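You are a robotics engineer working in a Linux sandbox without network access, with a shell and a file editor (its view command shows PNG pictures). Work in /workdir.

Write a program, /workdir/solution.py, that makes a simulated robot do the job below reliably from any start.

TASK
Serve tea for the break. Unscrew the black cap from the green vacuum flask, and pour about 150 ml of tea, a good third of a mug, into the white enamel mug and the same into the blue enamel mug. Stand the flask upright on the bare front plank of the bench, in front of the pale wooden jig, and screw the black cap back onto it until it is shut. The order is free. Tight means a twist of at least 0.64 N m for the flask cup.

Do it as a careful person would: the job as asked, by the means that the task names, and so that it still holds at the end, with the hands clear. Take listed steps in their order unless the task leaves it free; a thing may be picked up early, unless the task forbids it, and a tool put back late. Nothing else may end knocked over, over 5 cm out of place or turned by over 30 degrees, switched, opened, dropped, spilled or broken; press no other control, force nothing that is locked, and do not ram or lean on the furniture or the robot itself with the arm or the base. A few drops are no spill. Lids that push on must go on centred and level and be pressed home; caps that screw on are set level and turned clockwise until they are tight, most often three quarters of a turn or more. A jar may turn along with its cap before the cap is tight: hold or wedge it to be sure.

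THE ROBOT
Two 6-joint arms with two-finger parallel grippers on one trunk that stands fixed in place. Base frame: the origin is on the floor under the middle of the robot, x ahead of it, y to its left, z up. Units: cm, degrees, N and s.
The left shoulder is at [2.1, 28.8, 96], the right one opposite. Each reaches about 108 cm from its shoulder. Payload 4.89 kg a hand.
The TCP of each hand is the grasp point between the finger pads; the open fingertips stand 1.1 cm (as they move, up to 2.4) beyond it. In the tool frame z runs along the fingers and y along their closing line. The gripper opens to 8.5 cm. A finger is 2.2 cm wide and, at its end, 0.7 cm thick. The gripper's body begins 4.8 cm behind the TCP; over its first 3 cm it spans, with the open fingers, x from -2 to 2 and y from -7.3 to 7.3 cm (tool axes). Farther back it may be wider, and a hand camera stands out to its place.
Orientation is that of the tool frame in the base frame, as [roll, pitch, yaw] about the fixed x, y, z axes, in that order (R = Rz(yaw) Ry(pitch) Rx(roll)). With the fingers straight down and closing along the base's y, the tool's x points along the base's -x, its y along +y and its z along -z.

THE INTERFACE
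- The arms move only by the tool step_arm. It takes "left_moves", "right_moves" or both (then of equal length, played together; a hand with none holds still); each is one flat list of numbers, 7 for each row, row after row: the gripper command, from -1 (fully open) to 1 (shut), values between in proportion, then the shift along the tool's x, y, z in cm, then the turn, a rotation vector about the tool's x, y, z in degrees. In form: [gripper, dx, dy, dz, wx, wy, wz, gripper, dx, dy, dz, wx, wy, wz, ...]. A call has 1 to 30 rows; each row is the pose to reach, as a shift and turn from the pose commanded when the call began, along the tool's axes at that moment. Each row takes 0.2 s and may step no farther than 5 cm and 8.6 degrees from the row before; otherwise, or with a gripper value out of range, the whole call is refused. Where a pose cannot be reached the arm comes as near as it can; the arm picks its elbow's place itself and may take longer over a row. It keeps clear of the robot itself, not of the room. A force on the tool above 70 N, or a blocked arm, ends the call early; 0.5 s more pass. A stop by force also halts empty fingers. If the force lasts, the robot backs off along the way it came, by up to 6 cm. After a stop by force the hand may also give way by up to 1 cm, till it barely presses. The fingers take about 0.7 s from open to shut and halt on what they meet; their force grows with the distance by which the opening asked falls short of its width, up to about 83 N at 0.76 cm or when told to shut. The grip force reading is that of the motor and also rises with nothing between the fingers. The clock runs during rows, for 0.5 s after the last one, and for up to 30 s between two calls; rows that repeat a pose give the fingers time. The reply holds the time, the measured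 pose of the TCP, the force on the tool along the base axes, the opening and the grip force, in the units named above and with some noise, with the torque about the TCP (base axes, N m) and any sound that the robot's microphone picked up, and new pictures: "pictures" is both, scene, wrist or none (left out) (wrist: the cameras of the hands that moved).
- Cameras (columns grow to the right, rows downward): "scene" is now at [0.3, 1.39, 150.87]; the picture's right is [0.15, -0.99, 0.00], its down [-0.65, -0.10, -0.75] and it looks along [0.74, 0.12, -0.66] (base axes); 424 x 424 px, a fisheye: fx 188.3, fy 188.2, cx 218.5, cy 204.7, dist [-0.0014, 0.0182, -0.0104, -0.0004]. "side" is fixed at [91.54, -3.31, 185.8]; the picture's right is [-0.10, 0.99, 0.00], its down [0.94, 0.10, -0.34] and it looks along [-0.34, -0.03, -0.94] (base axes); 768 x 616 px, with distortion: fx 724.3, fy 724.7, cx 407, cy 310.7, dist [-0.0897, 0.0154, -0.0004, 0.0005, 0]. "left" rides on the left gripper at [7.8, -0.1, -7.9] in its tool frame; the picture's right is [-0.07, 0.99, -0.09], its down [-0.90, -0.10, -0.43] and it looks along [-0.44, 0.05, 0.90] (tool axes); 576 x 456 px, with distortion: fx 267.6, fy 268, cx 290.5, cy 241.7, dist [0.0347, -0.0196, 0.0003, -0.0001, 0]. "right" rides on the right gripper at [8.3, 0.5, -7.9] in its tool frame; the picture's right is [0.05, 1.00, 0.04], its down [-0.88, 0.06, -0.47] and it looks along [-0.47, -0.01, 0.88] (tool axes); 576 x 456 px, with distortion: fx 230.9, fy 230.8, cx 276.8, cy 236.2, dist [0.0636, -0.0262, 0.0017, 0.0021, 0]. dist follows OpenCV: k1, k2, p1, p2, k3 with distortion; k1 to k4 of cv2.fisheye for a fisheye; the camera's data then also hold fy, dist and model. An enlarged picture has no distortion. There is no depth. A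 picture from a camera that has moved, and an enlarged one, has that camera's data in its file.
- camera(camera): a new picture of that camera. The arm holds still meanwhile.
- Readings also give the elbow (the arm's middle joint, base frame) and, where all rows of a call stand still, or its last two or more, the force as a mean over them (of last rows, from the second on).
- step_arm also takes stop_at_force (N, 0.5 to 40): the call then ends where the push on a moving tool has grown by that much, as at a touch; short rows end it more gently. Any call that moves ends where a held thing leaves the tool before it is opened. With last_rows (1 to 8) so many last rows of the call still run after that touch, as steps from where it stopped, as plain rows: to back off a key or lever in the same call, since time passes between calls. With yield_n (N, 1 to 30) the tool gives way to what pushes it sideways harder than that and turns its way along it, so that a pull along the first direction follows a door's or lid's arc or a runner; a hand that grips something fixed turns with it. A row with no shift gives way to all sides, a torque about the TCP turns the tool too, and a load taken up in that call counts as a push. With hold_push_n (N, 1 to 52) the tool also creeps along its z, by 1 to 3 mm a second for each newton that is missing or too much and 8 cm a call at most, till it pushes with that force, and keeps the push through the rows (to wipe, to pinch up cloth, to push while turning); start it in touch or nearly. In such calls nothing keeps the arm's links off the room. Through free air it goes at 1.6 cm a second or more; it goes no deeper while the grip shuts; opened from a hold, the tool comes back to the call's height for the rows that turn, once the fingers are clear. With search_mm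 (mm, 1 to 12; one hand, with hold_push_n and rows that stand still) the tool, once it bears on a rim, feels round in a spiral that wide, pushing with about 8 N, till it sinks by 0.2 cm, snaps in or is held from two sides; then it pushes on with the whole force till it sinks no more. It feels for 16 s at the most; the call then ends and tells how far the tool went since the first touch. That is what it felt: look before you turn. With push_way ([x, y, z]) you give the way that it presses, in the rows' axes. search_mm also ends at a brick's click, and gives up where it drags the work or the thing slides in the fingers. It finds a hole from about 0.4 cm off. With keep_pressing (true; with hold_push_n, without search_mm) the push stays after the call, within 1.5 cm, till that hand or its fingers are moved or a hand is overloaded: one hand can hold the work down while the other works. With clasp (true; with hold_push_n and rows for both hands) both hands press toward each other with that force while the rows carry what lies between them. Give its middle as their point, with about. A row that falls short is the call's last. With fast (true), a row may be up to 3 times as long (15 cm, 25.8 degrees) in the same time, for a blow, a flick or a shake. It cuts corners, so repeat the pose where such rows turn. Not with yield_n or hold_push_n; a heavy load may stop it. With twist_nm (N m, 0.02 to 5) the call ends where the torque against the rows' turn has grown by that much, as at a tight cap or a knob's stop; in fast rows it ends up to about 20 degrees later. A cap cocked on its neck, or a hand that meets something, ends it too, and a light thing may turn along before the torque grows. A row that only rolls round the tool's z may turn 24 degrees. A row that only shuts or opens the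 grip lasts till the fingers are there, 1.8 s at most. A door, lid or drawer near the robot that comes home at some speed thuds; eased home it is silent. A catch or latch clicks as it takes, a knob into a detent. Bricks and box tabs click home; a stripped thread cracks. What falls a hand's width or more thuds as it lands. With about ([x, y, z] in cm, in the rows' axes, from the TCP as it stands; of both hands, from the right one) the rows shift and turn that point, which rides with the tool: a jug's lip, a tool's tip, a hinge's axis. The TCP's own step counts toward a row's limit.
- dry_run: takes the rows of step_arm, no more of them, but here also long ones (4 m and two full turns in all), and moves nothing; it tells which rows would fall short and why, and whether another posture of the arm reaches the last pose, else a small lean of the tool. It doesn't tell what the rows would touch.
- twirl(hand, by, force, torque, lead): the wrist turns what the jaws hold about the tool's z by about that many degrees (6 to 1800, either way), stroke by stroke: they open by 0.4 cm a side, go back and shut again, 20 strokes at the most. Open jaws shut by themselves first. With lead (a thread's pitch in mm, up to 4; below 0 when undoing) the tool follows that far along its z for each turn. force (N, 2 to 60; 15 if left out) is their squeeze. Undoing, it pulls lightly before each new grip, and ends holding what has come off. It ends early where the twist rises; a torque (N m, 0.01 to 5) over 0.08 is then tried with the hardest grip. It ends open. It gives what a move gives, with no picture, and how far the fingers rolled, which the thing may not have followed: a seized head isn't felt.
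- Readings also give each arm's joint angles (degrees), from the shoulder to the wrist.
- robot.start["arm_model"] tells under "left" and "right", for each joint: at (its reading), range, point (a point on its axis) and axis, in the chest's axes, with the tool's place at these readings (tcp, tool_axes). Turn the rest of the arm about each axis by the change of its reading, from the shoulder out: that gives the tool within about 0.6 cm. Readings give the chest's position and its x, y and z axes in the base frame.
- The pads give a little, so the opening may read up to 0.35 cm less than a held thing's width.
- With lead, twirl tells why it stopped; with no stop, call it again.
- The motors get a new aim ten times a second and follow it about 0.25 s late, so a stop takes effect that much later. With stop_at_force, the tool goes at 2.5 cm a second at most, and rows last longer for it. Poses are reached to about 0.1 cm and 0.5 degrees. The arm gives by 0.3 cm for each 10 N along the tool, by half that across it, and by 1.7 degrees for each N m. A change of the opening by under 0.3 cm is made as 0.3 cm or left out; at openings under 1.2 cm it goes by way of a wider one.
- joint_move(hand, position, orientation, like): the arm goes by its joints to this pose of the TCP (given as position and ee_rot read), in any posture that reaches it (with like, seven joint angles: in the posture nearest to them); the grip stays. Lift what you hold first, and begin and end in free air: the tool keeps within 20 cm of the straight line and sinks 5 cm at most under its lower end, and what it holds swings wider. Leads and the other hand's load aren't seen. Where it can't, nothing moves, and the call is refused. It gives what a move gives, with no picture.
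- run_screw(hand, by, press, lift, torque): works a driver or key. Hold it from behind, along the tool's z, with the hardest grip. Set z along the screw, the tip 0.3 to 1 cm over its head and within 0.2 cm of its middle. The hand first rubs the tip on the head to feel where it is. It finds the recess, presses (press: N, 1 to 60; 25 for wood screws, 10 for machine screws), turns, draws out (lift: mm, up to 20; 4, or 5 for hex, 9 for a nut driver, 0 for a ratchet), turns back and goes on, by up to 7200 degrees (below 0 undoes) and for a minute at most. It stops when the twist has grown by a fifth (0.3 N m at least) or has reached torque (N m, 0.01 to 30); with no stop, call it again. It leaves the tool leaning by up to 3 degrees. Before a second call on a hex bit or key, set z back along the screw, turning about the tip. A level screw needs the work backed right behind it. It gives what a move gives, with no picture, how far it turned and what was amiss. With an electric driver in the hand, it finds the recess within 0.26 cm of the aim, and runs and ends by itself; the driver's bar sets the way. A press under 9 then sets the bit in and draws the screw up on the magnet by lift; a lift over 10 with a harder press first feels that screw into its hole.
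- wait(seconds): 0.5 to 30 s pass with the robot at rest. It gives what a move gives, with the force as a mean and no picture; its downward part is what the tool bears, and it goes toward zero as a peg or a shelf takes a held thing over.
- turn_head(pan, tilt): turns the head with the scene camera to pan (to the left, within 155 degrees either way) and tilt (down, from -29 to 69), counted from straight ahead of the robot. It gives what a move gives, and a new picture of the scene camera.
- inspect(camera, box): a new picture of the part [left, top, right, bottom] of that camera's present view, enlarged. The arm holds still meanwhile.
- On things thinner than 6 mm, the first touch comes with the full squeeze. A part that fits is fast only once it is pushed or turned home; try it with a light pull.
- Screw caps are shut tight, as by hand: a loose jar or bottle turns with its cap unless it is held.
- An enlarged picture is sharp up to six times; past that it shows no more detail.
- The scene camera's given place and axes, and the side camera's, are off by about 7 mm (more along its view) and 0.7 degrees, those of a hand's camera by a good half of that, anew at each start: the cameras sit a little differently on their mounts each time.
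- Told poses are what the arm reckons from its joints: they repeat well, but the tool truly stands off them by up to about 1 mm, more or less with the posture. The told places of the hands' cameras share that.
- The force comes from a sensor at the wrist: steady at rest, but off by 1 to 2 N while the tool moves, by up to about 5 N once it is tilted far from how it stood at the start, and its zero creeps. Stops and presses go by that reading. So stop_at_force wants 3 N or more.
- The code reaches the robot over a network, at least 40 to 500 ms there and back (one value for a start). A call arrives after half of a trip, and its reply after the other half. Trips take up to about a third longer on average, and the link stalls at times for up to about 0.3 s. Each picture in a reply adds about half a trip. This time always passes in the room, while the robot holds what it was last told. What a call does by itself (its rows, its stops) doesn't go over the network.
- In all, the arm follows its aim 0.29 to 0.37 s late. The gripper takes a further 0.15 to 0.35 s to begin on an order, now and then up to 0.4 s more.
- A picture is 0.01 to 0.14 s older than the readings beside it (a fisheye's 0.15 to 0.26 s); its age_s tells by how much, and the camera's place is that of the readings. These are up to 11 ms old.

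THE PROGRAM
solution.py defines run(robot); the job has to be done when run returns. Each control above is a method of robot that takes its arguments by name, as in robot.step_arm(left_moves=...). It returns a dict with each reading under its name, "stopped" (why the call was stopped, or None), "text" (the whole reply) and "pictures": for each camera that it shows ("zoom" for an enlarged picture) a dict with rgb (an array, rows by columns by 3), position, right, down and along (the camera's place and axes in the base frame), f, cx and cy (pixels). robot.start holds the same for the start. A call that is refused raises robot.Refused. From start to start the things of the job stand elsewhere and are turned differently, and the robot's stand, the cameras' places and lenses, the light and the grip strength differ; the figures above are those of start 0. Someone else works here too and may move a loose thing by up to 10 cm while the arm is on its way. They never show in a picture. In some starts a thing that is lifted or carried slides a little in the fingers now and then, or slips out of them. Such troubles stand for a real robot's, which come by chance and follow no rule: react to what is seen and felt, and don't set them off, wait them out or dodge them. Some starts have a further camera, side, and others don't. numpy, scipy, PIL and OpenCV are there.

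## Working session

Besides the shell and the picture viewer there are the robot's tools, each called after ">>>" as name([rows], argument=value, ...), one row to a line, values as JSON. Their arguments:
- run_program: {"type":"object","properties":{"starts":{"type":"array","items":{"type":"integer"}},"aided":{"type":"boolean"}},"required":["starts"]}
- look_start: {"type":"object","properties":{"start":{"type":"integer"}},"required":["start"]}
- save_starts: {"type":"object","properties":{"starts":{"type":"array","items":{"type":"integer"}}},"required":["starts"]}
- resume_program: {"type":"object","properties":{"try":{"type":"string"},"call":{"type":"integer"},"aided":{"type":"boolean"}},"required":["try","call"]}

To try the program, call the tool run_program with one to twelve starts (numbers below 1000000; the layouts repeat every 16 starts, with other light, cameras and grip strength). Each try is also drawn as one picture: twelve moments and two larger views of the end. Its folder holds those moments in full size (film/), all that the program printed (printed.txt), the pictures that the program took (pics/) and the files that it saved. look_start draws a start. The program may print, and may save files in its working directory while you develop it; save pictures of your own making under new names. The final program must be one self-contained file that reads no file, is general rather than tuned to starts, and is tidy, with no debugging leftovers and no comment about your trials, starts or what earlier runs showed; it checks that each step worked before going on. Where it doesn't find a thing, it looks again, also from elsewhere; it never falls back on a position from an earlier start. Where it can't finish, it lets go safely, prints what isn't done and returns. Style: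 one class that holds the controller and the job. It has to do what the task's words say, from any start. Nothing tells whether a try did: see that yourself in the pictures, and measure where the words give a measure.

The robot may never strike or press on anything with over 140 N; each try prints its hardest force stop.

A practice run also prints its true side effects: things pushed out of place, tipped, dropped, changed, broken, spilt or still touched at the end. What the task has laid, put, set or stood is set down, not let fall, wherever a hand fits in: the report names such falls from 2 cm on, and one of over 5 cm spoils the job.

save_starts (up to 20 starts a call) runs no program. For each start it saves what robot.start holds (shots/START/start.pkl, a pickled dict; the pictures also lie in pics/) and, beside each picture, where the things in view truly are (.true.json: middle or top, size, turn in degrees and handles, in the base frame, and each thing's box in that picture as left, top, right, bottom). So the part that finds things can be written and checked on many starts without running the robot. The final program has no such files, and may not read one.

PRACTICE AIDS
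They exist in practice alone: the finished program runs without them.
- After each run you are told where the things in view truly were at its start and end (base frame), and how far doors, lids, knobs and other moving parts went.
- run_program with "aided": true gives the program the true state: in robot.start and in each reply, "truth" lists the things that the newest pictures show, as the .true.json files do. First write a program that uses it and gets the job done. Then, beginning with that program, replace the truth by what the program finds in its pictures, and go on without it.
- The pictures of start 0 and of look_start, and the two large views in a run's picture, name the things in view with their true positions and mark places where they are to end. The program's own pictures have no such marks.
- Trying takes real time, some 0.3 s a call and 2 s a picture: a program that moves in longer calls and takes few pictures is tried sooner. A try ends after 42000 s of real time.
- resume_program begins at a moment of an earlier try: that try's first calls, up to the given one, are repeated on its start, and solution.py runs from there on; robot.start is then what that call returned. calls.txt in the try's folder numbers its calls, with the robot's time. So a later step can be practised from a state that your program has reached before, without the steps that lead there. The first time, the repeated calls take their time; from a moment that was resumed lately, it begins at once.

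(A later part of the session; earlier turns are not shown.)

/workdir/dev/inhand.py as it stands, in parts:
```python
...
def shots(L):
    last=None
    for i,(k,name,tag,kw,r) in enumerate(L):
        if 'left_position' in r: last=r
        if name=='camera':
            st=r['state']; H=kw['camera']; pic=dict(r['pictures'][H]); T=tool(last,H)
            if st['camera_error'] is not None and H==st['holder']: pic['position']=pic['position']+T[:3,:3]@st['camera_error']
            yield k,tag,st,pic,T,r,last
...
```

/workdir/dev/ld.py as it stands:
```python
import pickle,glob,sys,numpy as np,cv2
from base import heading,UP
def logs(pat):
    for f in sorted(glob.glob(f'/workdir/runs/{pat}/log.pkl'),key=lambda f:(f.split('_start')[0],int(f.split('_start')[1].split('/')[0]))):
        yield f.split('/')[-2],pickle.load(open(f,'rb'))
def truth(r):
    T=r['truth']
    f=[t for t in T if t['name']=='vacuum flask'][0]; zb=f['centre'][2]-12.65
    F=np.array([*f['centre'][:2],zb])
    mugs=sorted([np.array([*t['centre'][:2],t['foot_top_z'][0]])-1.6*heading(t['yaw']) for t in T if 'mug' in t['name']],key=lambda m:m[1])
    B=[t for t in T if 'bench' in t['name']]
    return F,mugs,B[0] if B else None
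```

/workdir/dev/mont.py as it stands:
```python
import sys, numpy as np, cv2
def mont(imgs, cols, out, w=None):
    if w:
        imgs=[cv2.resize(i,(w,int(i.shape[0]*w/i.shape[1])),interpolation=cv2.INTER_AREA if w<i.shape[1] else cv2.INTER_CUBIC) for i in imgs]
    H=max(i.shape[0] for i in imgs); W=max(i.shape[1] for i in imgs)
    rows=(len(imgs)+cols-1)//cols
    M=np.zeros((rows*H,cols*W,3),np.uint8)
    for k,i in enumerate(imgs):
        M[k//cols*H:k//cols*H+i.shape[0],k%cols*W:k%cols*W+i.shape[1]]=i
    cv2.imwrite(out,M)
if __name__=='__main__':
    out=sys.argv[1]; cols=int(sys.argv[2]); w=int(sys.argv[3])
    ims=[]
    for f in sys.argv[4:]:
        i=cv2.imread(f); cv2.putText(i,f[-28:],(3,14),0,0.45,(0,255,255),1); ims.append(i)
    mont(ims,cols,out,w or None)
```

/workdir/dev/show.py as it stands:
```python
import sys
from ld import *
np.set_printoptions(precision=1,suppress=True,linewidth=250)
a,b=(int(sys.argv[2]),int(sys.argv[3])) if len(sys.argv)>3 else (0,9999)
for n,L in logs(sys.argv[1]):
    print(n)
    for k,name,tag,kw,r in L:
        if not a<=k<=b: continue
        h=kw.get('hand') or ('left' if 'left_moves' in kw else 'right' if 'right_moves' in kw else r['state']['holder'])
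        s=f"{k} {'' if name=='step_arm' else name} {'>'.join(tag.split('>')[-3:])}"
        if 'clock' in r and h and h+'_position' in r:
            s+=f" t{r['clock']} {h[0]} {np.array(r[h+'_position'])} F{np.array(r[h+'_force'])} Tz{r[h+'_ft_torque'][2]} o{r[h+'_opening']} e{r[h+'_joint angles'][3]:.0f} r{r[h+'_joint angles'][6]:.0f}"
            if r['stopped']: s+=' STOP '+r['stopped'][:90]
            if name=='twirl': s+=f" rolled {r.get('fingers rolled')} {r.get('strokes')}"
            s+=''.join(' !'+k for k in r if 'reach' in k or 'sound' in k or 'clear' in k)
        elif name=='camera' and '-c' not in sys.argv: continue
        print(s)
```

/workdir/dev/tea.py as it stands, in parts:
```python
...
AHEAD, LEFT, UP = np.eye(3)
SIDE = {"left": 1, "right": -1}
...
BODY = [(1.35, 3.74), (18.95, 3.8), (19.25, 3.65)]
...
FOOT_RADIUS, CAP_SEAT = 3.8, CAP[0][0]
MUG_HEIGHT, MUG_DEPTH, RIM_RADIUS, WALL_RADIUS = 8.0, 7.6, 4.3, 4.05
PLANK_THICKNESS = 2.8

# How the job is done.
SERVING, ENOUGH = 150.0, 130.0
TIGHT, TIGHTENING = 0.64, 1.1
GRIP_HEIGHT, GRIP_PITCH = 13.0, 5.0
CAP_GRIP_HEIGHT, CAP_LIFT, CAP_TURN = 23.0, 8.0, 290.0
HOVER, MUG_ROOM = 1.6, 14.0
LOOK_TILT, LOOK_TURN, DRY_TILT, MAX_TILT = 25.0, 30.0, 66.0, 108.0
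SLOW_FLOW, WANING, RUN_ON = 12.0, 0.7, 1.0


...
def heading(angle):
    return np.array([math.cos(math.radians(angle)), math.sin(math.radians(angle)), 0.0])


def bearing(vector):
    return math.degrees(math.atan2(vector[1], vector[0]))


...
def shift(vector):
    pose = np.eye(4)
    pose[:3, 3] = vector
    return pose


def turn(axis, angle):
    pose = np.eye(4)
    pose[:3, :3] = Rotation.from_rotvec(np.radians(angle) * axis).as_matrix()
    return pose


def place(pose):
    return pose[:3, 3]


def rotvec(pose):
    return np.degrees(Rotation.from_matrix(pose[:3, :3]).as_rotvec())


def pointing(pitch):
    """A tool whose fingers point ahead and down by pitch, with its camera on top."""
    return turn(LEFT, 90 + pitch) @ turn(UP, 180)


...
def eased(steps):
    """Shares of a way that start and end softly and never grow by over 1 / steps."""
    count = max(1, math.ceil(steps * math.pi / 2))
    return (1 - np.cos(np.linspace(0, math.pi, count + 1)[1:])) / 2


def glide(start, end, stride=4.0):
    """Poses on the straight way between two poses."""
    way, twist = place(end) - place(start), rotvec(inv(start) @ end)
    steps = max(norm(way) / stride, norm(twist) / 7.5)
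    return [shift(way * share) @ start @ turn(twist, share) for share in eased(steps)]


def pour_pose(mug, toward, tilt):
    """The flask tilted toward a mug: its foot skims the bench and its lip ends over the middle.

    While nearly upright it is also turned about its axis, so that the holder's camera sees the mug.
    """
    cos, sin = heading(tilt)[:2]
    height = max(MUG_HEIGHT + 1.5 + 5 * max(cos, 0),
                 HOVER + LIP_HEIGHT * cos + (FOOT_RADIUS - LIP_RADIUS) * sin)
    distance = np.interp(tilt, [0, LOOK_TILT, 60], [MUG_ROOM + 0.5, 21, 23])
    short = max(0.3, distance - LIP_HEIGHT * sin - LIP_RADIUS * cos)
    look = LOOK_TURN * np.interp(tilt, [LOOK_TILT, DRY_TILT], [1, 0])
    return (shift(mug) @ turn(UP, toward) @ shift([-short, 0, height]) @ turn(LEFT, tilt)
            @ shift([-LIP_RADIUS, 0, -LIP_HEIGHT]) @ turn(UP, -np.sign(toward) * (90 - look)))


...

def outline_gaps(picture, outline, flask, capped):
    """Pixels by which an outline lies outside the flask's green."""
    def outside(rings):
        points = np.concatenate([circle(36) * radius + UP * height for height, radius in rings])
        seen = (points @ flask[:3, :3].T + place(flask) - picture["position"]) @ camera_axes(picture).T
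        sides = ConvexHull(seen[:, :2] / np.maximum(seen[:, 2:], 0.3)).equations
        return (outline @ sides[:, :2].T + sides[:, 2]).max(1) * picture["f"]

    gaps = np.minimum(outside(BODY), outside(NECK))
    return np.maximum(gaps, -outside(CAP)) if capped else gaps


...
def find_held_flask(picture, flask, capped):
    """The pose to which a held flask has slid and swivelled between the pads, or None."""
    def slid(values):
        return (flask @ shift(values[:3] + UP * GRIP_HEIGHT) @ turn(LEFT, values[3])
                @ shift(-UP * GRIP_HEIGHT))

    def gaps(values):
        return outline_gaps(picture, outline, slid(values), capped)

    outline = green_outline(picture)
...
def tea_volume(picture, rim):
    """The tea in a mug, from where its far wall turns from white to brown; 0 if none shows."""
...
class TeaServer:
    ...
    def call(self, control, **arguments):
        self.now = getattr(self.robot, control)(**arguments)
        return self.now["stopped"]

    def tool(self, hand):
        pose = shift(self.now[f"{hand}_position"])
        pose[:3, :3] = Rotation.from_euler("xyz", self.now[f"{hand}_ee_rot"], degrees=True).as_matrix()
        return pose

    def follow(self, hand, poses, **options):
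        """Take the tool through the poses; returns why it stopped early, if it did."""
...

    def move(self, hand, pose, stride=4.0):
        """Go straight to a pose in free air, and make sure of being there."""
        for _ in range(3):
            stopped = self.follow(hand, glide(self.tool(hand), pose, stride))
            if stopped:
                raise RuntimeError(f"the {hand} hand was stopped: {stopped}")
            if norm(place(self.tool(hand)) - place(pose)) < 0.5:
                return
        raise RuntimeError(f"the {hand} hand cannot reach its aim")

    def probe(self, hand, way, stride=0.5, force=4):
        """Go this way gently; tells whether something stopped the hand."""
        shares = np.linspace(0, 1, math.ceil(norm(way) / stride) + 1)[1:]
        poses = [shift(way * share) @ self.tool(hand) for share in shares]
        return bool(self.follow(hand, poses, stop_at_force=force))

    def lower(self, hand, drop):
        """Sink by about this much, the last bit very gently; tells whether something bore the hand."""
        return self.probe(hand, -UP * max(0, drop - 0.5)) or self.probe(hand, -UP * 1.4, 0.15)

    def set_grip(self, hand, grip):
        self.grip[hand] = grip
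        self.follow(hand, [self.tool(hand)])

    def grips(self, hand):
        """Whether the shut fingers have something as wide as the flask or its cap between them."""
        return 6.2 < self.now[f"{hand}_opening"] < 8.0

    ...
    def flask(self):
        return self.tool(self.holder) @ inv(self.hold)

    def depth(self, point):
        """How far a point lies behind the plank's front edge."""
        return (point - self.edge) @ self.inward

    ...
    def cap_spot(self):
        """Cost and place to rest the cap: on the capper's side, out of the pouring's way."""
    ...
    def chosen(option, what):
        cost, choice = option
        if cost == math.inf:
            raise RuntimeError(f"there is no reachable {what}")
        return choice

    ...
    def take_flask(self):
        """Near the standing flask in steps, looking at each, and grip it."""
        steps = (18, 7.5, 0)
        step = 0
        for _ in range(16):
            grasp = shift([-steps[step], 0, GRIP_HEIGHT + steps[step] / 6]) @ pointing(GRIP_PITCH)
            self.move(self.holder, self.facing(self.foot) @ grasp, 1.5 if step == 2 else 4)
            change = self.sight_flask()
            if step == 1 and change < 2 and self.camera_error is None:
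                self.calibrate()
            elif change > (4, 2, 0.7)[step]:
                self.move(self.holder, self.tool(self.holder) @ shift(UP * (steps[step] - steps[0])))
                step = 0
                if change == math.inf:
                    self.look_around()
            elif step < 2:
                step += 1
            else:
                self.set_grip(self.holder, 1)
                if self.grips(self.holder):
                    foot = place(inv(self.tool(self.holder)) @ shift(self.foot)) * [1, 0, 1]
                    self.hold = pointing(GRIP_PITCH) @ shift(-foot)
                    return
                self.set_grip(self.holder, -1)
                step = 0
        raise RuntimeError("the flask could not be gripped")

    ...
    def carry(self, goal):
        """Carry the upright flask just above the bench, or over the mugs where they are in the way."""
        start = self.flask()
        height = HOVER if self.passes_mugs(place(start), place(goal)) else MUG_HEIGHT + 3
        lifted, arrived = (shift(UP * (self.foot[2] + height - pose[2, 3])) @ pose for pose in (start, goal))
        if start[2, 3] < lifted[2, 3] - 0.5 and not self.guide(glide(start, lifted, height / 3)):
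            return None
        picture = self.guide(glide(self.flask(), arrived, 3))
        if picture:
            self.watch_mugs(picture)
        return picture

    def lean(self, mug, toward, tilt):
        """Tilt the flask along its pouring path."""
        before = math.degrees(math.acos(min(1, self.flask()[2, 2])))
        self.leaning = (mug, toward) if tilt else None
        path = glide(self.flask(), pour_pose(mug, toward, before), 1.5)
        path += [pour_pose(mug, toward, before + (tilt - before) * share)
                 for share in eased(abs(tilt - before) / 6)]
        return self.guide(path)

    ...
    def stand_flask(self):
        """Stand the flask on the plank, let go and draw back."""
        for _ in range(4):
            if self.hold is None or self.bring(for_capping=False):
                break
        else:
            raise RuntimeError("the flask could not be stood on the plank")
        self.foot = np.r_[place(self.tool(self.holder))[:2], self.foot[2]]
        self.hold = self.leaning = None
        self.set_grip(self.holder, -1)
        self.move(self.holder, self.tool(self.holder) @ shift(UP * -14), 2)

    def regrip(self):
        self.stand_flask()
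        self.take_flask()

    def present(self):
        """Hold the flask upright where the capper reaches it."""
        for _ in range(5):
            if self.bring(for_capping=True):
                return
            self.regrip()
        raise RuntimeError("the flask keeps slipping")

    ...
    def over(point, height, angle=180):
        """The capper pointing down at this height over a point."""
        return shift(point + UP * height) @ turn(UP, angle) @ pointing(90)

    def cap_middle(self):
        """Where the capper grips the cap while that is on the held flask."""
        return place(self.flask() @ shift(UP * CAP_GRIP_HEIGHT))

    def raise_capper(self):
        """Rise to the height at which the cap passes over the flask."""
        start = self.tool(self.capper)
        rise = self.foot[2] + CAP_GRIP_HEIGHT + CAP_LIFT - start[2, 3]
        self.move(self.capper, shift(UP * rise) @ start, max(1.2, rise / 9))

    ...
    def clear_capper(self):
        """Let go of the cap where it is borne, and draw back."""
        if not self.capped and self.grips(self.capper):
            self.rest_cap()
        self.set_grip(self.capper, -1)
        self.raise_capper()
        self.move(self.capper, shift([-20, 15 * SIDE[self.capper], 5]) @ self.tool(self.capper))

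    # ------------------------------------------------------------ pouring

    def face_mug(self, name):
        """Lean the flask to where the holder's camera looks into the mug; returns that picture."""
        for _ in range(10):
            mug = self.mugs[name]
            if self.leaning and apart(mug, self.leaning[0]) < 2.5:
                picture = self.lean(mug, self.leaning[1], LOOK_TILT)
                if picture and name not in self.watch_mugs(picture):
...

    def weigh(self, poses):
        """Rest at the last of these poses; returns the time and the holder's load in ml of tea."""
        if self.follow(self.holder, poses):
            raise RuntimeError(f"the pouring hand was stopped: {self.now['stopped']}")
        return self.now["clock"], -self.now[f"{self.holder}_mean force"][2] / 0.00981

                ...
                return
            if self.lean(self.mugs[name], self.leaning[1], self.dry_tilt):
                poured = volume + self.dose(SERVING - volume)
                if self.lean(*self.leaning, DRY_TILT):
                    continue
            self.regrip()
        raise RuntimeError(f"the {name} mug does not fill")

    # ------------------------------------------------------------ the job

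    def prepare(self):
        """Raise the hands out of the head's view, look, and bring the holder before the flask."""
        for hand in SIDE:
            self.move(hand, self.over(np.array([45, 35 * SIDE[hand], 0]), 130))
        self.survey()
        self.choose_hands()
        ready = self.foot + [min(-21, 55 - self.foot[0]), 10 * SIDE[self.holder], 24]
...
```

>>> resume_program(try="010_start33", call=38, aided=true)

```text
start 33: the program ran to its end; ended at 155 s after 8 calls; force stops 0; side effects: flask is still touched; picture: runs/012_start33/film.png
truly, at the start (base frame, cm): vacuum flask middle [75.4, 17.3, 88.7], turned 18.0 degrees; enamel mug middle [79.8, 37.3, 80.0], turned -176.0 degrees; enamel mug middle [76.1, -3.7, 80.0], turned -84.0 degrees; bare bench front top [80.9, 5.6, 76.0], turned -89.0 degrees; flask cup middle [75.4, 17.3, 99.2], turned 18.0 degrees
truly, at the end (base frame, cm): vacuum flask middle [68.1, 12.0, 88.7], turned 12.0 degrees; enamel mug middle [79.8, 37.3, 80.0], turned -176.0 degrees; enamel mug middle [76.1, -3.7, 80.0], turned -84.0 degrees; bare bench front top [80.9, 5.6, 76.0], turned -89.0 degrees; flask cup middle [68.2, 12.0, 99.6], turned -167.0 degrees; raffia tie middle [92.1, -2.1, 76.3]; raffia tie middle [95.9, 1.9, 76.2]; raffia tie middle [98.9, 4.8, 76.2]; raffia tie middle [97.2, -0.7, 76.5]; raffia tie middle [98.1, 0.9, 76.2]; raffia tie middle [97.2, -1.5, 76.2]; raffia tie middle [98.0, -1.2, 76.6]; raffia tie middle [99.8, 2.7, 76.2]; raffia tie middle [99.5, -0.6, 76.5]; raffia tie middle [100.8, -0.9, 76.2]; red-marked batten middle [108.1, 1.2, 83.1], turned -89.0 degrees
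start Tz -0.01 [1.3, 2.0, 3.0] [68.12, 11.89, 99.04] f [68.0, 11.9, 88.7] 13.0 0 c 99.2 13.0 0 r 52.4 
-90.0 Tz -0.01 [0.2, 0.4, 0.1] [68.13, 12.09, 99.14] f [68.1, 12.0, 88.7] 13.0 0 c 99.3 103.0 0 r -37.5 
-90.0 Tz 0.0 [-0.4, 0.3, 0.2] [68.04, 12.01, 99.27] f [68.1, 12.0, 88.7] 13.0 0 c 99.4 -167.0 0 r -127.5 
-90.0 Tz -0.01 [-0.4, 0.6, 0.3] [68.14, 12.14, 99.42] f [68.1, 12.0, 88.7] 12.0 0 c 99.5 -77.0 0 r -97.6 
-90.0 Tz 0.01 [0.3, 0.5, 0.1] [68.25, 11.97, 99.58] f [68.1, 12.0, 88.7] 12.0 0 c 99.6 12.0 0 r -127.3 
-90.0 Tz -0.01 [0.5, 0.4, 0.5] [68.27, 11.97, 99.67] f [68.1, 12.0, 88.7] 12.0 0 c 99.6 103.0 0 r -97.2 
-90.0 Tz 0.01 [0.0, 0.3, 0.0] [68.3, 11.91, 99.77] f [68.1, 12.0, 88.7] 12.0 0 c 99.6 -167.0 0 r -127.2
```

```bash
cd /workdir && cat > solution.py <<'E'
import numpy as np
def run(robot):
    r=robot.start
    C='left' if r['left_position'][2]>r['right_position'][2] else 'right'; H='left' if C=='right' else 'right'
    def show(tag,r):
        T={t['name']:t for t in r.get('truth',[])}
        f,c=T['vacuum flask'],T['flask cup']
        print(tag,'T',r[C+'_ft_torque'],r[C+'_force'],r[C+'_position'],r[C+'_ee_rot'][:2],'f',f['centre'],f['yaw'],f['tilt'],'c',c['centre'],c['yaw'],c['tilt'],'r',r[C+'_joint angles'][6],(r['stopped'] or '')[:70])
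    r=robot.twirl(hand=C,by=-386,force=60,torque=3,lead=-3); show((r['fingers rolled'],r['strokes']),r)
    r=robot.step_arm(**{C+'_moves':[1,0,0,0,0,0,0]}); show('shut',r)
    for k in range(4):
        r=robot.step_arm(**{C+'_moves':[1,0,0,0,0,0,-6,1,0,0,0,0,0,-12]}); show(k,r)
    for k in range(4):
        r=robot.step_arm(**{C+'_moves':[1,0,0,-0.4,0,0,0]}); show('up',r)
E
```

```text
(no output)
```

>>> resume_program(try="010_start33", call=38, aided=true)

```text
start 33: the program ran to its end; ended at 112 s after 10 calls; force stops 0; side effects: flask is still touched; flask/cap is still touched; picture: runs/013_start33/film.png
truly, at the start (base frame, cm): vacuum flask middle [75.4, 17.3, 88.7], turned 18.0 degrees; enamel mug middle [79.8, 37.3, 80.0], turned -176.0 degrees; enamel mug middle [76.1, -3.7, 80.0], turned -84.0 degrees; bare bench front top [80.9, 5.6, 76.0], turned -89.0 degrees; flask cup middle [75.4, 17.3, 99.2], turned 18.0 degrees
truly, at the end (base frame, cm): vacuum flask middle [67.7, 12.1, 88.7], turned 51.0 degrees; enamel mug middle [79.8, 37.3, 80.0], turned -176.0 degrees; enamel mug middle [76.1, -3.7, 80.0], turned -84.0 degrees; bare bench front top [80.9, 5.6, 76.0], turned -89.0 degrees; flask cup middle [67.8, 11.8, 101.1], turned 76.0 degrees; raffia tie middle [92.1, -2.1, 76.3]; raffia tie middle [95.9, 1.9, 76.2]; raffia tie middle [98.9, 4.8, 76.2]; raffia tie middle [97.2, -0.7, 76.5]; raffia tie middle [98.1, 0.9, 76.2]; raffia tie middle [97.2, -1.5, 76.2]; raffia tie middle [98.0, -1.2, 76.6]; raffia tie middle [99.8, 2.7, 76.2]; raffia tie middle [99.5, -0.6, 76.5]; raffia tie middle [100.8, -0.9, 76.2]; red-marked batten middle [108.1, 1.2, 83.1], turned -89.0 degrees
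(-386.0, 4) T [-0.05, -0.02, -0.01] [-0.4, 0.5, -0.1] [68.07, 12.01, 99.53] [179.2, 0.3] f [68.1, 12.0, 88.7] 14.0 0 c [68.1, 12.0, 99.6] 35.0 0 r 28.8 
shut T [-0.07, -0.04, -0.03] [0.0, 0.7, 0.6] [68.06, 12.01, 99.54] [179.2, 0.4] f [68.0, 12.0, 88.7] 14.0 0 c [68.0, 12.0, 99.6] 35.0 0 r 28.8 
0 T [0.02, 0.08, -1.3] [-1.6, 1.5, 0.4] [68.02, 12.05, 99.54] [179.3, 0.4] f [68.0, 12.0, 88.7] 23.0 0 c [68.0, 12.0, 99.6] 45.0 0 r 18.9 
1 T [0.07, 0.32, -1.35] [-0.9, 2.5, 0.0] [68.0, 12.01, 99.56] [179.1, 0.6] f [68.0, 12.0, 88.7] 35.0 0 c [67.9, 12.0, 99.6] 57.0 0 r 6.8 
2 T [-0.17, 0.2, -1.92] [-2.0, 5.6, 2.8] [67.98, 12.08, 99.62] [179.6, 0.3] f [67.7, 12.0, 88.7] 40.0 1 c [67.8, 11.9, 99.6] 61.0 1 r -4.1 
3 T [-0.11, 0.49, -1.03] [-3.5, 5.0, 3.0] [67.89, 12.07, 99.65] [179.3, 0.3] f [67.6, 12.0, 88.7] 53.0 1 c [67.7, 11.8, 99.7] 74.0 1 r -17.4 
up T [0.01, 0.45, -1.01] [-3.1, 4.6, -3.7] [67.94, 12.08, 99.66] [179.3, 0.3] f [67.7, 12.0, 88.7] 53.0 1 c [67.7, 11.8, 99.7] 74.0 1 r -17.5 
up T [-0.01, 0.1, 0.01] [-1.1, 3.4, -1.6] [67.96, 12.03, 100.34] [179.8, 0.8] f [67.6, 12.0, 88.7] 51.0 1 c [67.8, 11.8, 100.3] 76.0 1 r -19.3 
up T [-0.02, 0.01, 0.01] [-2.3, 3.6, -1.8] [68.01, 12.02, 100.68] [179.8, 0.8] f [67.7, 12.0, 88.7] 51.0 1 c [67.8, 11.8, 100.7] 76.0 1 r -19.3 
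up T [-0.02, 0.07, 0.0] [-2.1, 2.6, -1.4] [68.0, 12.03, 101.04] [179.8, 0.8] f [67.6, 12.0, 88.7] 51.0 1 c [67.8, 11.8, 101.1] 76.0 1 r -19.3
```

```bash
cd /workdir && cat > solution.py <<'E'
import numpy as np,pickle
def run(robot):
    r=robot.turn_head(pan=0,tilt=38)
    print([t for t in r['truth'] if 'cup' in t['name']])
    robot.inspect(camera='scene',box=[150,150,290,260])
    r=robot.joint_move(hand='right',position=[84,-25,92],orientation=[180,-45,55],like=[10,40,0,60,70,90,0]); print(r['right_joint angles'])
    robot.camera(camera='right')
    r=robot.joint_move(hand='right',position=[93,-18,86],orientation=[180,-50,70],like=[10,40,0,60,70,90,0]); print(r['right_joint angles'])
    robot.camera(camera='right')
E
```

```text
(no output)
```

>>> resume_program(try="010_start32", call=45, aided=true)

```text
start 32: the program ran to its end; ended at 104 s after 6 calls; force stops 0; side effects: flask is still touched; picture: runs/014_start32/film.png
truly, at the start (base frame, cm): vacuum flask middle [83.7, -4.8, 89.3], turned 156.0 degrees; enamel mug middle [75.6, 9.1, 80.6], turned -100.0 degrees; enamel mug middle [73.0, -34.7, 80.6], turned -171.0 degrees; bare bench front top [81.2, -0.8, 76.6], turned -89.0 degrees; flask cup middle [83.7, -4.8, 99.8], turned 156.0 degrees
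truly, at the end (base frame, cm): vacuum flask middle [80.0, -7.9, 89.3], turned 153.0 degrees; enamel mug middle [75.6, 9.1, 80.6], turned -100.0 degrees; enamel mug middle [73.0, -34.7, 80.6], turned -171.0 degrees; bare bench front top [81.2, -0.8, 76.6], turned -89.0 degrees; flask cup middle [96.2, -6.4, 80.6], turned -88.0 degrees; raffia tie middle [97.3, -7.6, 77.1]; raffia tie middle [97.5, -7.9, 76.8]; raffia tie middle [96.9, -6.6, 77.1]; raffia tie middle [98.9, -6.6, 77.2]; raffia tie middle [99.6, -7.0, 77.0]; raffia tie middle [101.0, -7.4, 76.8]; raffia tie middle [98.3, -5.5, 76.8]; raffia tie middle [94.0, -4.0, 76.8]; raffia tie middle [100.0, -3.7, 76.8]; raffia tie middle [99.1, -1.6, 76.8]; red-marked batten middle [108.3, -5.2, 83.7], turned -89.0 degrees
[{'name': 'flask cup', 'centre': [96.2, -6.4, 80.6], 'size': [7.4, 7.2, 6.6], 'yaw': -88.0, 'tilt': 96, 'foot_top_z': [75.1, 86.0]}]
[-8.8, 39.0, 0.0, 88.5, 151.2, 50.6, 124.7]
[-4.8, 58.6, 0.0, 61.3, 137.3, 42.4, 113.1]
```

```bash
cd /workdir && ls runs/014_start32/pics; python3 dev/mont.py dev/m1.png 2 640 $(ls runs/014_start32/pics/*.png)
```

```text
058_scene.json
058_scene.png
059_zoom.json
059_zoom.png
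062_right.json
062_right.png
064_right.json
064_right.png
```

View /workdir/dev/m1.png

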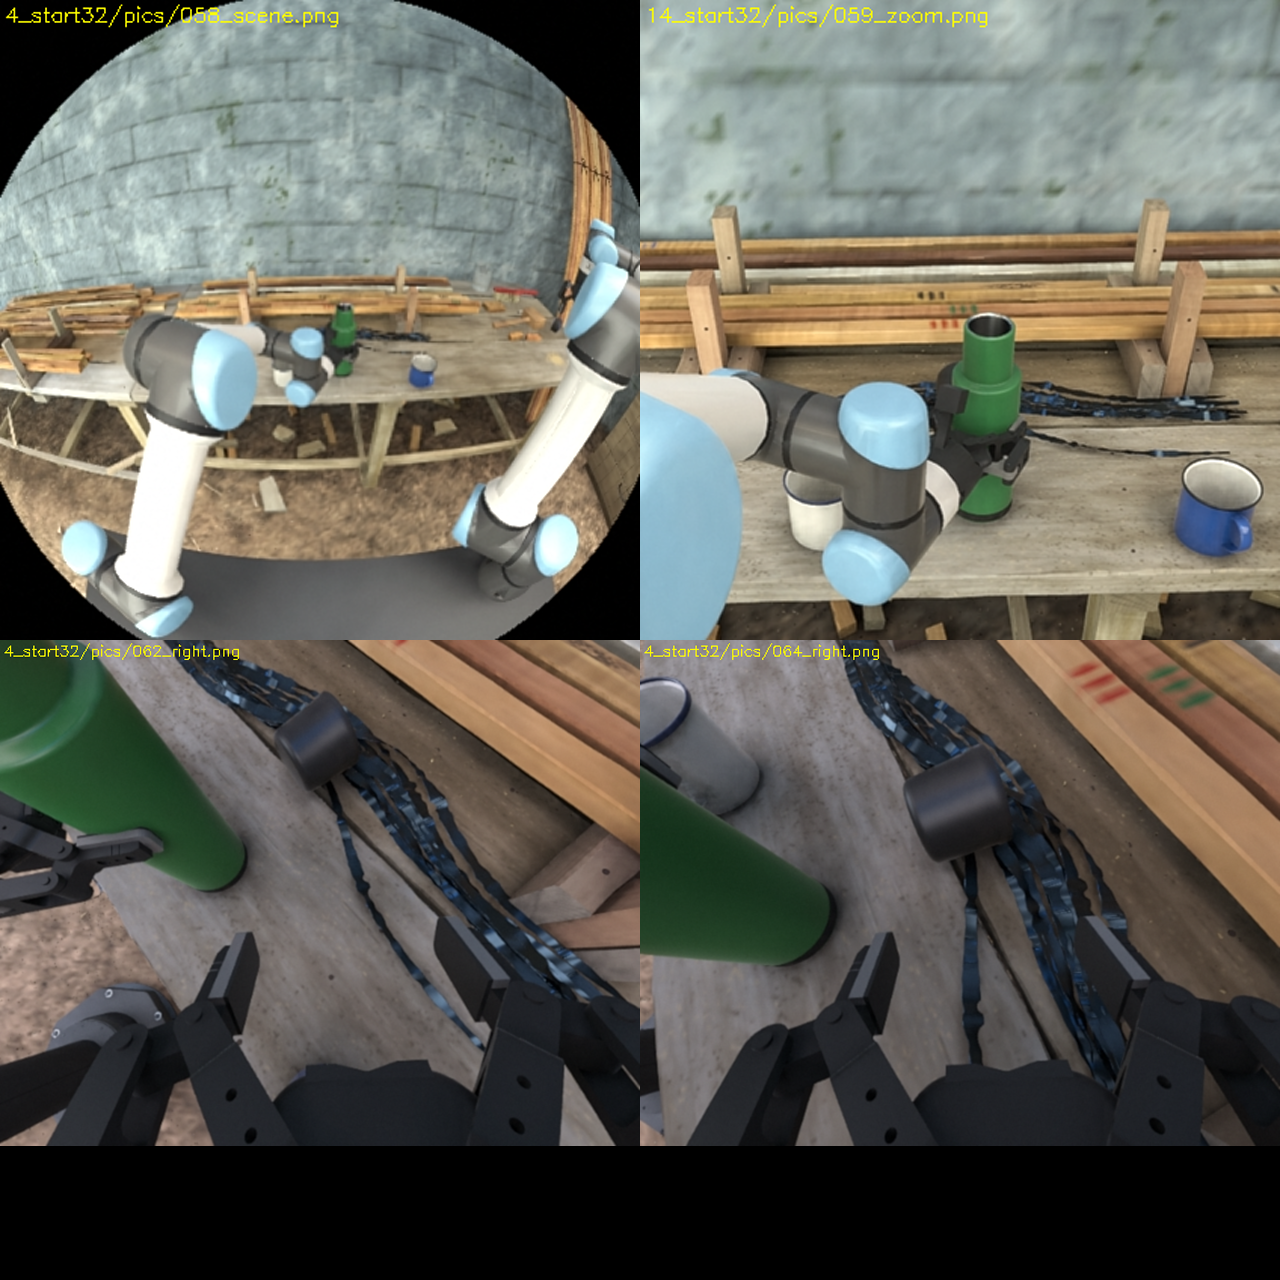

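```bash
cd /workdir && python3 dev/show.py 010_start35 46 56 2>/dev/null || (cd dev; python3 show.py 010_start35 46 56); cat > solution.py <<'E'
import numpy as np
def run(robot):
    r=robot.start; H='left'
    for step,rows in ((0.5,1),(-0.5,3),(1,1),(-1,5),(1,2),(-2,1),(0.3,1)):
        out=[]
        r=robot.step_arm(**{H+'_moves':[1,0,0,0,0,0,0]}); r=robot.step_arm(**{H+'_moves':[1,0,0,0,0,0,0]}); z=r[H+'_mean force'][2]; t=r['clock']
        for k in range(int(min(8/abs(step),12))):
            r=robot.step_arm(**{H+'_moves':[v for i in range(rows) for v in (1,0,0,0,0,0,step*(i+1)/rows)]},about=[12,0,0]); out.append(round((r[H+'_force'][2]-z)*102))
        r=robot.step_arm(**{H+'_moves':[1,0,0,0,0,0,0]}); 
        print(step,rows,out,round((r[H+'_mean force'][2]-z)*102),round(r['clock']-t),r[H+'_joint angles'][6])
E
```

```text
010_start35
47  face_mug>carry>guide t97.5 l [80.3 14.7 91.7] F[  1.6   2.3 -10.8] Tz-0.3 o7.2 e93 r1
49  face_mug>carry>guide t99.5 l [81.9 23.7 91.5] F[  1.8   2.  -10.9] Tz-0.27 o7.2 e97 r0
51  face_mug>lean>guide t102.0 l [81.5 23.  92.1] F[  1.3   2.7 -10.5] Tz-0.34 o7.2 e91 r21
53  serve>lean>guide t105.4 l [83.  25.2 87.4] F[  2.4   3.9 -10.9] Tz-0.61 o7.2 e92 r63
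55  attempt>serve>dose t106.5 l [83.  25.4 88.2] F[  2.6   3.2 -11.4] Tz-0.56 o7.2 e91 r57
56  serve>dose>weigh t107.9 l [83.  25.3 87.7] F[  1.9   3.6 -10.9] Tz-0.53 o7.2 e91 r61
```

>>> resume_program(try="010_start35", call=55)

```text
start 35: the program ran to its end; ended at 217 s after 85 calls; force stops 0; side effects: flask tipped; flask is still touched; flask/cap is still touched; picture: runs/015_start35/film.png
truly, at the start (base frame, cm): vacuum flask middle [73.4, 1.6, 89.7], turned 79.0 degrees; enamel mug middle [89.1, 37.2, 81.1], turned 129.0 degrees; enamel mug middle [85.5, -19.1, 81.1], turned 46.0 degrees; bare bench front top [82.4, -1.0, 77.1], turned -90.0 degrees; flask cup middle [73.4, 1.6, 100.3], turned 125.0 degrees
truly, at the end (base frame, cm): vacuum flask middle [83.2, 25.4, 87.6], turned 86.0 degrees; enamel mug middle [89.1, 37.2, 81.1], turned 129.0 degrees; enamel mug middle [85.5, -19.1, 81.1], turned 46.0 degrees; bare bench front top [82.4, -1.0, 77.1], turned -90.0 degrees; flask cup middle [77.3, -44.1, 80.4], turned -100.0 degrees; raffia tie middle [100.2, -2.2, 77.3]; raffia tie middle [95.4, -4.6, 77.3]; raffia tie middle [101.1, -4.3, 77.3]; raffia tie middle [99.4, -6.1, 77.3]; raffia tie middle [96.8, -7.8, 77.5]; raffia tie middle [96.6, -8.2, 77.7]; raffia tie middle [99.0, -7.9, 77.7]; raffia tie middle [98.5, -8.4, 77.3]; raffia tie middle [102.0, -8.0, 77.3]; raffia tie middle [100.5, -10.4, 77.6]; red-marked batten middle [109.4, -6.0, 84.2], turned -90.0 degrees
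0.5 1 [3, 44, 23, 23, 13, 3, 34, 44, 13, 64, 54, 64] 44 12 51.1
-0.5 3 [-19, -70, 42, -30, -40, -9, -50, -60, -40, -9, -70, -91] -89 17 56.7
1 1 [32, 42, 83, 11, 62, 134, 134, 827] 918 9 50.6
-1 5 [-641, -926, -957, -916, -998, -926, -855, -916] -941 15 57.0
1 2 [38, 48, 38, 68, 89, 58, 252, 884] 917 10 50.8
-2 1 [-873, -965, -934, -996] -999 5 57.2
0.3 1 [43, 22, 104, 94, 94, 84, 84, 104, 63, 135, 73, 135] 103 12 53.3
```

```bash
cd /workdir/dev && python3 - <<'E'
from ld import *
for pat in ('007_*','004_start3'):
  try:
    for n,L in logs(pat):
        H=[x for x in L if x[1]=='joint_move'][0][3]['hand']; out=[]
        for k,name,tag,kw,r in L:
            f=[t for t in r.get('truth',[]) if t['name']=='vacuum flask']
            if f and f[0]['tilt']>70 and 'clock' in r:
                rows=len(kw.get(H+'_moves',[]))//7
                out.append(f"{r['clock']}/{f[0]['tilt']}/{rows}:{r.get(H+'_mean force',r[H+'_force'])[2]*102:.0f}{'' if H+'_mean force' in r else '*'} w{r['wall'][1]-r['wall'][0]:.0f}")
        print(n,' '.join(out))
        print([(r.get('clock'),round(r['wall'][1]-r['wall'][0])) for k,name,tag,kw,r in L[-8:]])
  except Exception as e: print(pat,e)
E
```

```text
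007_start1 80.1/71/15:-877* w30 81.9/81/5:-920 w27 82.9/81/1:-935 w24 83.9/81/1:-932 w25 85.9/87/5:-867 w55 86.9/87/1:-814 w34 87.8/87/1:-788 w27 90.1/93/5:-755 w55 91.1/93/1:-704 w30 92.1/93/1:-680 w25 94.1/99/5:-628 w31 95.1/99/1:-619 w11 96.0/99/1:-613 w10 98.1/107/5:-556 w18 99.0/107/1:-556 w8 100.0/107/1:-557 w6
[(100.0, 6), (None, 6), (104.0, 31), (None, 12), (105.5, 16), (106.6, 14), (107.8, 16), (None, 8)]
007_start3 70.2/72/15:-826* w8 72.2/80/5:-806 w32 73.4/80/1:-807 w37 74.6/80/1:-803 w38 77.1/84/5:-803 w78 78.3/84/1:-788 w48 79.5/84/1:-775 w47 82.0/88/5:-724 w81 83.2/88/1:-682 w42 84.4/88/1:-658 w41 86.9/92/5:-620 w104 88.1/92/1:-580 w58 89.3/92/1:-565 w52 91.8/96/5:-507 w74 93.0/96/1:-491 w36 94.2/96/1:-483 w32
[(94.2, 32), (None, 11), (98.7, 112), (None, 9), (100.6, 28), (102.0, 26), (103.3, 25), (None, 8)]
007_start4 80.8/72/15:-653* w7 82.5/78/5:-698 w26 83.5/78/1:-698 w23 84.4/78/1:-698 w23 86.3/82/5:-742 w53 87.2/82/1:-742 w36 88.2/82/1:-737 w34 90.0/86/5:-701 w86 90.9/86/1:-666 w43 91.8/86/1:-649 w35 93.7/90/5:-611 w69 94.6/90/1:-567 w38 95.6/90/1:-548 w41 97.4/95/5:-481 w95 98.3/95/1:-452 w46 99.3/95/1:-442 w35 101.1/100/5:-395 w56 102.0/100/1:-379 w31 103.0/100/1:-382 w25 104.8/110/5:-421 w48 105.7/110/1:-425 w23 106.7/110/1:-427 w21
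[(106.7, 21), (None, 3), (110.5, 89), (None, 4), (111.6, 25), (112.7, 25), (113.7, 25), (None, 2)]
007_start9 78.4/72/15:-683* w7 80.1/85/5:-675 w44 81.0/85/1:-659 w33 82.0/85/1:-645 w33 83.8/92/5:-575 w73 84.8/92/1:-504 w37 85.7/92/1:-473 w37 87.6/100/5:-376 w68 88.5/100/1:-362 w26 89.4/100/1:-353 w26
[(89.4, 26), (None, 5), (93.3, 99), (None, 5), (94.5, 39), (95.7, 39), (96.8, 28), (None, 6)]
004_start3 list index out of range
```

```bash
cd /workdir/dev && cat > ed.py <<'E'
s=open('/workdir/dev/tea.py').read()
def rep(a,b,cnt=1):
    global s
    assert s.count(a)==cnt,(s.count(a),a)
    s=s.replace(a,b)
def between(a,b,new):
    global s
    assert s.count(a)==1,(s.count(a),a)
    i=s.index(a); j=s.index(b,i)
    s=s[:i]+new+s[j:]
def save(): open('/workdir/dev/tea.py','w').write(s)
E
cp tea.py tea_v2.py; python3 - <<'E'
from ed import *
rep('''TIGHT, TIGHTENING = 0.64, 1.1
''','''TIGHT = 0.64
''')
rep('''LOOK_TILT, LOOK_TURN, DRY_TILT, MAX_TILT = 25.0, 30.0, 66.0, 108.0
SLOW_FLOW, WANING, RUN_ON = 12.0, 0.7, 1.0
''','''LOOK_TILT, LOOK_TURN, DRY_TILT = 25.0, 30.0, TILTS[0]
''')
rep('''PLANK_THICKNESS = 2.8
''','''PLANK_THICKNESS = 2.8

# The most tea that the flask keeps at each tilt.
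TILTS = (66, 82, 84, 88, 90, 92, 96, 100, 108)
KEPT = (620, 345, 290, 200, 140, 85, 20, 5, 0)
''')
between('def glide(start','def pour_pose','''def glide(*poses, stride=4.0):
    """Small steps along the straight ways from each of these poses to the next."""
    legs = [(start, place(end) - place(start), rotvec(inv(start) @ end))
            for start, end in zip(poses, poses[1:])]
    lengths = [max(norm(way) / stride, norm(twist) / 7.5, 1e-3) for _, way, twist in legs]
    ends, path = np.cumsum(lengths), []
    for done in eased(ends[-1]) * ends[-1]:
        leg = np.searchsorted(ends, done - 1e-6)
        (start, way, twist), share = legs[leg], 1 - (ends[leg] - done) / lengths[leg]
        path.append(shift(way * share) @ start @ turn(twist, share))
    return path


''')
between('    def move(self','    def probe(self','''    def move(self, hand, *poses, stride=4.0):
        """Go through these poses in free air, and make sure of being at the last."""
        for route in (poses, poses[-1:], poses[-1:]):
            stopped = self.follow(hand, glide(self.tool(hand), *route, stride=stride))
            if stopped:
                raise RuntimeError(f"the {hand} hand was stopped: {stopped}")
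            if norm(place(self.tool(hand)) - place(poses[-1])) < 0.5:
                return
        raise RuntimeError(f"the {hand} hand cannot reach its aim")

''')
rep('@ grasp, 1.5 if','@ grasp, stride=1.5 if')
rep('glide(start, lifted, height / 3)','glide(start, lifted, stride=height / 3)')
rep('glide(self.flask(), arrived, 3)','glide(self.flask(), arrived, stride=3)')
rep('pour_pose(mug, toward, before), 1.5)','pour_pose(mug, toward, before), stride=1.5)')
rep('shift(UP * -14), 2)','shift(UP * -14), stride=2)')
rep('''        before = math.degrees(math.acos(min(1, self.flask()[2, 2])))
''','''        before = self.tilt()
''')
rep('''    def depth(self, point):''','''    def tilt(self):
        return math.degrees(math.acos(min(1, self.flask()[2, 2])))

    def depth(self, point):''')
rep('''def outline_gaps(picture, outline, flask, capped):''','''def outline_gaps(picture, outline, flask, capped, body=BODY):''')
rep('outside(BODY)','outside(body)')
rep('''        return outline_gaps(picture, outline, slid(values), capped)
''','''        footless = [(-30, BODY[0][1]), *BODY[1:]]
        return outline_gaps(picture, outline, slid(values), capped, footless)
''')
between('    def raise_capper(self','    # ------------------------------------------------------------ pouring','''    def cap_way(self, middle):
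        """The corners of the cap's way, from over the neck and past a mug to its place of rest."""
        spot = self.chosen(self.cap_spot(), "place for the cap")
        way = heading(bearing(spot - middle))
        corners = ((middle, CAP_LIFT), (middle + 11 * way, CAP_LIFT), (spot - 3 * way, 14), (spot, 6))
        return [self.over(point, height, CAP_TURN) for point, height in corners]

    def uncap(self):
        """Unscrew the cap and rest it on the plank, still held."""
        self.present()
        middle, angle = self.cap_middle(), bearing(-self.flask()[:3, 0])
        self.move(self.capper, self.over(middle - AHEAD * 10, 16, angle), self.over(middle, 6, angle))
        if self.probe(self.capper, -UP * 6, force=8):
            raise RuntimeError("the fingers do not go over the cap")
        self.unscrew()
        self.rest_cap()
        self.todo.remove("unscrew the cap")

    def unscrew(self):
        """Turn the cap stroke by stroke, until it follows a pull."""
        for twist in (3, 1, 1, 1, 2, 2, 2):
            self.set_grip(self.capper, 1)
            turned = self.over(self.cap_middle(), 0.3, CAP_TURN)
            self.follow(self.capper, glide(self.tool(self.capper), turned), twist_nm=twist)
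            if not self.probe(self.capper, UP * 1.5, 0.2, force=12) and self.grips(self.capper):
                self.capped = False
                return
            self.set_grip(self.capper, -1)
            self.move(self.capper, self.over(self.cap_middle(), 0.15, CAP_TURN - 160))
        raise RuntimeError("the cap does not come off")

    def rest_cap(self):
        """Take the held cap from the neck, stand it on the plank, and grip it anew if it has slid."""
        way, drop = self.cap_way(self.cap_middle()), 6 - (CAP_GRIP_HEIGHT - CAP_SEAT)
        self.move(self.capper, *way)
        if not (self.lower(self.capper, drop) and self.grips(self.capper)):
            raise RuntimeError("the cap is lost")
        if self.tool(self.capper)[2, 3] > way[-1][2, 3] - drop + 0.4:
            self.set_grip(self.capper, -1)
            self.move(self.capper, shift(-UP * drop) @ way[-1], stride=1)
            self.set_grip(self.capper, 1)

    def seat_cap(self):
        """Bring the cap over the neck and slide it down; tells whether it reached the thread."""
        middle = self.cap_middle()
        way = self.cap_way(middle)
        self.move(self.capper, shift(UP * 3) @ self.tool(self.capper), *way[-2::-1])
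        self.move(self.capper, way[0])
        self.lower(self.capper, CAP_LIFT - 0.5)
        for width in (5, 10):
            if self.tool(self.capper)[2, 3] > middle[2] + 3:
                self.follow(self.capper, [self.tool(self.capper)] * 3, hold_push_n=8, search_mm=width)
        return self.tool(self.capper)[2, 3] < middle[2] + 3

    def tighten(self):
        """Screw the seated cap down; tells whether it ran on its thread and came tight."""
        self.set_grip(self.capper, -1)
        self.move(self.capper, self.over(self.cap_middle(), 0.3, CAP_TURN), stride=1)
        self.capped, rolled = True, 0
        for torque in (1.5 * TIGHT, 1.15 * TIGHT):
            stopped = self.call("twirl", hand=self.capper, by=720, force=60, torque=torque, lead=3)
            rolled += self.now["fingers rolled"]
            if "torque asked" in (stopped or ""):
                return rolled > 180
        return False

    def recap(self):
        """Set the cap level on the neck and screw it tight."""
        for _ in range(4):
            self.present()
            if self.seat_cap():
                if self.tighten():
                    self.todo.remove("screw the cap on tight")
                    return
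                self.unscrew()
            self.rest_cap()
        raise RuntimeError("the cap does not go on")

    def clear_capper(self):
        """Let go of the cap and draw back."""
        self.set_grip(self.capper, -1)
        start = self.tool(self.capper)
        raised = shift(UP * (self.foot[2] + CAP_GRIP_HEIGHT + CAP_LIFT - start[2, 3])) @ start
        self.move(self.capper, raised, shift([-20, 15 * SIDE[self.capper], 5]) @ raised, stride=3)

''')
between('    def weigh(self','    # ------------------------------------------------------------ the job','''    def weigh(self, seconds):
        """The holder's load in ml of tea, from a zero that lasts only until it moves."""
        self.call("wait", seconds=seconds)
        return -self.now[f"{self.holder}_mean force"][2] / 0.00981

    def tip(self, tilt, step):
        """Tilt on evenly, with the lip over the mug."""
        tilts = np.linspace(self.tilt(), tilt, 2 + int(abs(tilt - self.tilt()) / step))[1:]
        stopped = self.follow(self.holder, [pour_pose(*self.leaning, t) @ self.hold for t in tilts])
        if stopped:
            raise RuntimeError(f"the pouring hand was stopped: {stopped}")

    def gauge(self):
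        """Tilt in steps until the flask grows lighter; that tilt tells how much it held."""
        for tilt in np.arange(DRY_TILT + 8, TILTS[-1], 2.5):
            self.tip(tilt, 0.8)
            losses = -np.diff([self.weigh(1) for _ in range(3)])
            if losses.sum() > 8 and losses.min() > 2:
                return np.interp(self.tilt(), TILTS, KEPT) + losses.sum()
        raise RuntimeError("no tea comes out")

    def dose(self, amount):
        """Tilt slowly to where the flask keeps this much less, and let that run out."""
        if self.tea is None:
            self.tea = self.gauge()
        self.tea -= amount
        tilt = brimming(self.tea)
        self.tip(tilt, 0.25)
        self.tip(tilt, 0.25)
        self.weigh(2)

    def serve(self, name):
        """Pour into a mug, and top it up until the level is seen to be right."""
        poured = 0.0
        for _ in range(8):
            picture = self.face_mug(name)
            volume = tea_volume(picture, self.mugs[name] + UP * MUG_HEIGHT) or poured
            if volume > ENOUGH:
                print(f"The {name} mug holds about {volume:.0f} ml.")
                self.todo.remove(f"fill the {name} mug")
                return
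            dry = DRY_TILT if self.tea is None else brimming(self.tea) - 4
            if self.lean(self.mugs[name], self.leaning[1], dry):
                self.dose(SERVING - volume)
                poured = SERVING
                if self.lean(*self.leaning, DRY_TILT):
                    continue
            self.regrip()
        raise RuntimeError(f"the {name} mug does not fill")

''')
rep('''def pour_pose(mug''','''def brimming(tea):
    """The tilt at which the flask keeps just this much tea."""
    return np.interp(tea, KEPT[::-1], TILTS[::-1])


def pour_pose(mug''')
save()
E
cat > v3.py <<'E'
from inhand import *
from multiprocessing import Pool
def job(a):
    n,k,pic,fl,true,capped=a; out=[]
    for d in (0,1.3):
        e=find_held_flask(pic,true@shift(UP*d),capped)
        out.append(np.full(4,9.) if e is None else np.r_[place(inv(true)@e@shift(UP*13))-UP*13,rotvec(inv(true)@e)[1]])
    return n,k,np.array(out)
J=[]
for n,L in logs(sys.argv[1]):
    for k,tag,st,pic,T,r,last in shots(L):
        f=[t for t in r.get('truth',[]) if t['name']=='vacuum flask']
        if st['hold'] is None or not f or (n.endswith('40') and k>38): continue
        R=T@inv(pointing(5)); R[:3,3]=f[0]['centre']
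        J.append((n,k,pic,None,R@shift(-UP*12.65),st['capped']))
with Pool(8) as p: O=p.map(job,J)
for n in sorted({o[0] for o in O}):
    A=np.concatenate([o[2] for o in O if o[0]==n]); print(n,len(A),A.mean(0),A.std(0),np.abs(A).max(0))
E
python3 v3.py '010_*'; nproc
```

```text
010_start32 12 [0.03 0.01 0.06 0.  ] [0.03 0.03 0.01 0.26] [0.08 0.05 0.09 0.44]
010_start33 56 [-0.05 -0.03  0.02 -0.68] [0.05 0.05 0.04 0.69] [0.14 0.15 0.09 1.88]
010_start34 12 [-0.01  0.09  0.05  0.09] [0.04 0.03 0.02 0.23] [0.06 0.16 0.1  0.38]
010_start35 46 [-0.05  0.06 -0.03  0.34] [0.03 0.04 0.04 0.44] [0.12 0.13 0.11 1.43]
010_start36 50 [-0.07 -0.06 -0.01 -0.1 ] [0.04 0.04 0.05 0.54] [0.15 0.14 0.11 1.49]
010_start37 54 [ 0.02  0.06  0.1  -0.2 ] [0.03 0.03 0.03 0.21] [0.07 0.11 0.14 0.75]
010_start38 62 [-0.07  0.21 -0.15 -0.15] [0.08 0.05 0.07 0.48] [0.18 0.3  0.35 1.42]
010_start39 46 [ 0.01 -0.05 -0.    0.56] [0.03 0.04 0.03 0.27] [0.07 0.13 0.09 1.29]
010_start40 10 [ 0.18 -0.14  0.58 -4.64] [0.34 0.02 0.62 5.42] [ 0.67  0.17  1.43 12.01]
010_start41 46 [ 0.02  0.03  0.01 -0.52] [0.03 0.04 0.03 0.36] [0.09 0.15 0.07 0.9 ]
010_start42 44 [ 0.08 -0.1   0.04 -0.22] [0.04 0.04 0.04 0.36] [0.13 0.18 0.1  0.84]
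010_start43 60 [-0.06 -0.03  0.12 -0.16] [0.03 0.04 0.04 0.11] [0.12 0.09 0.18 0.35]
2
```

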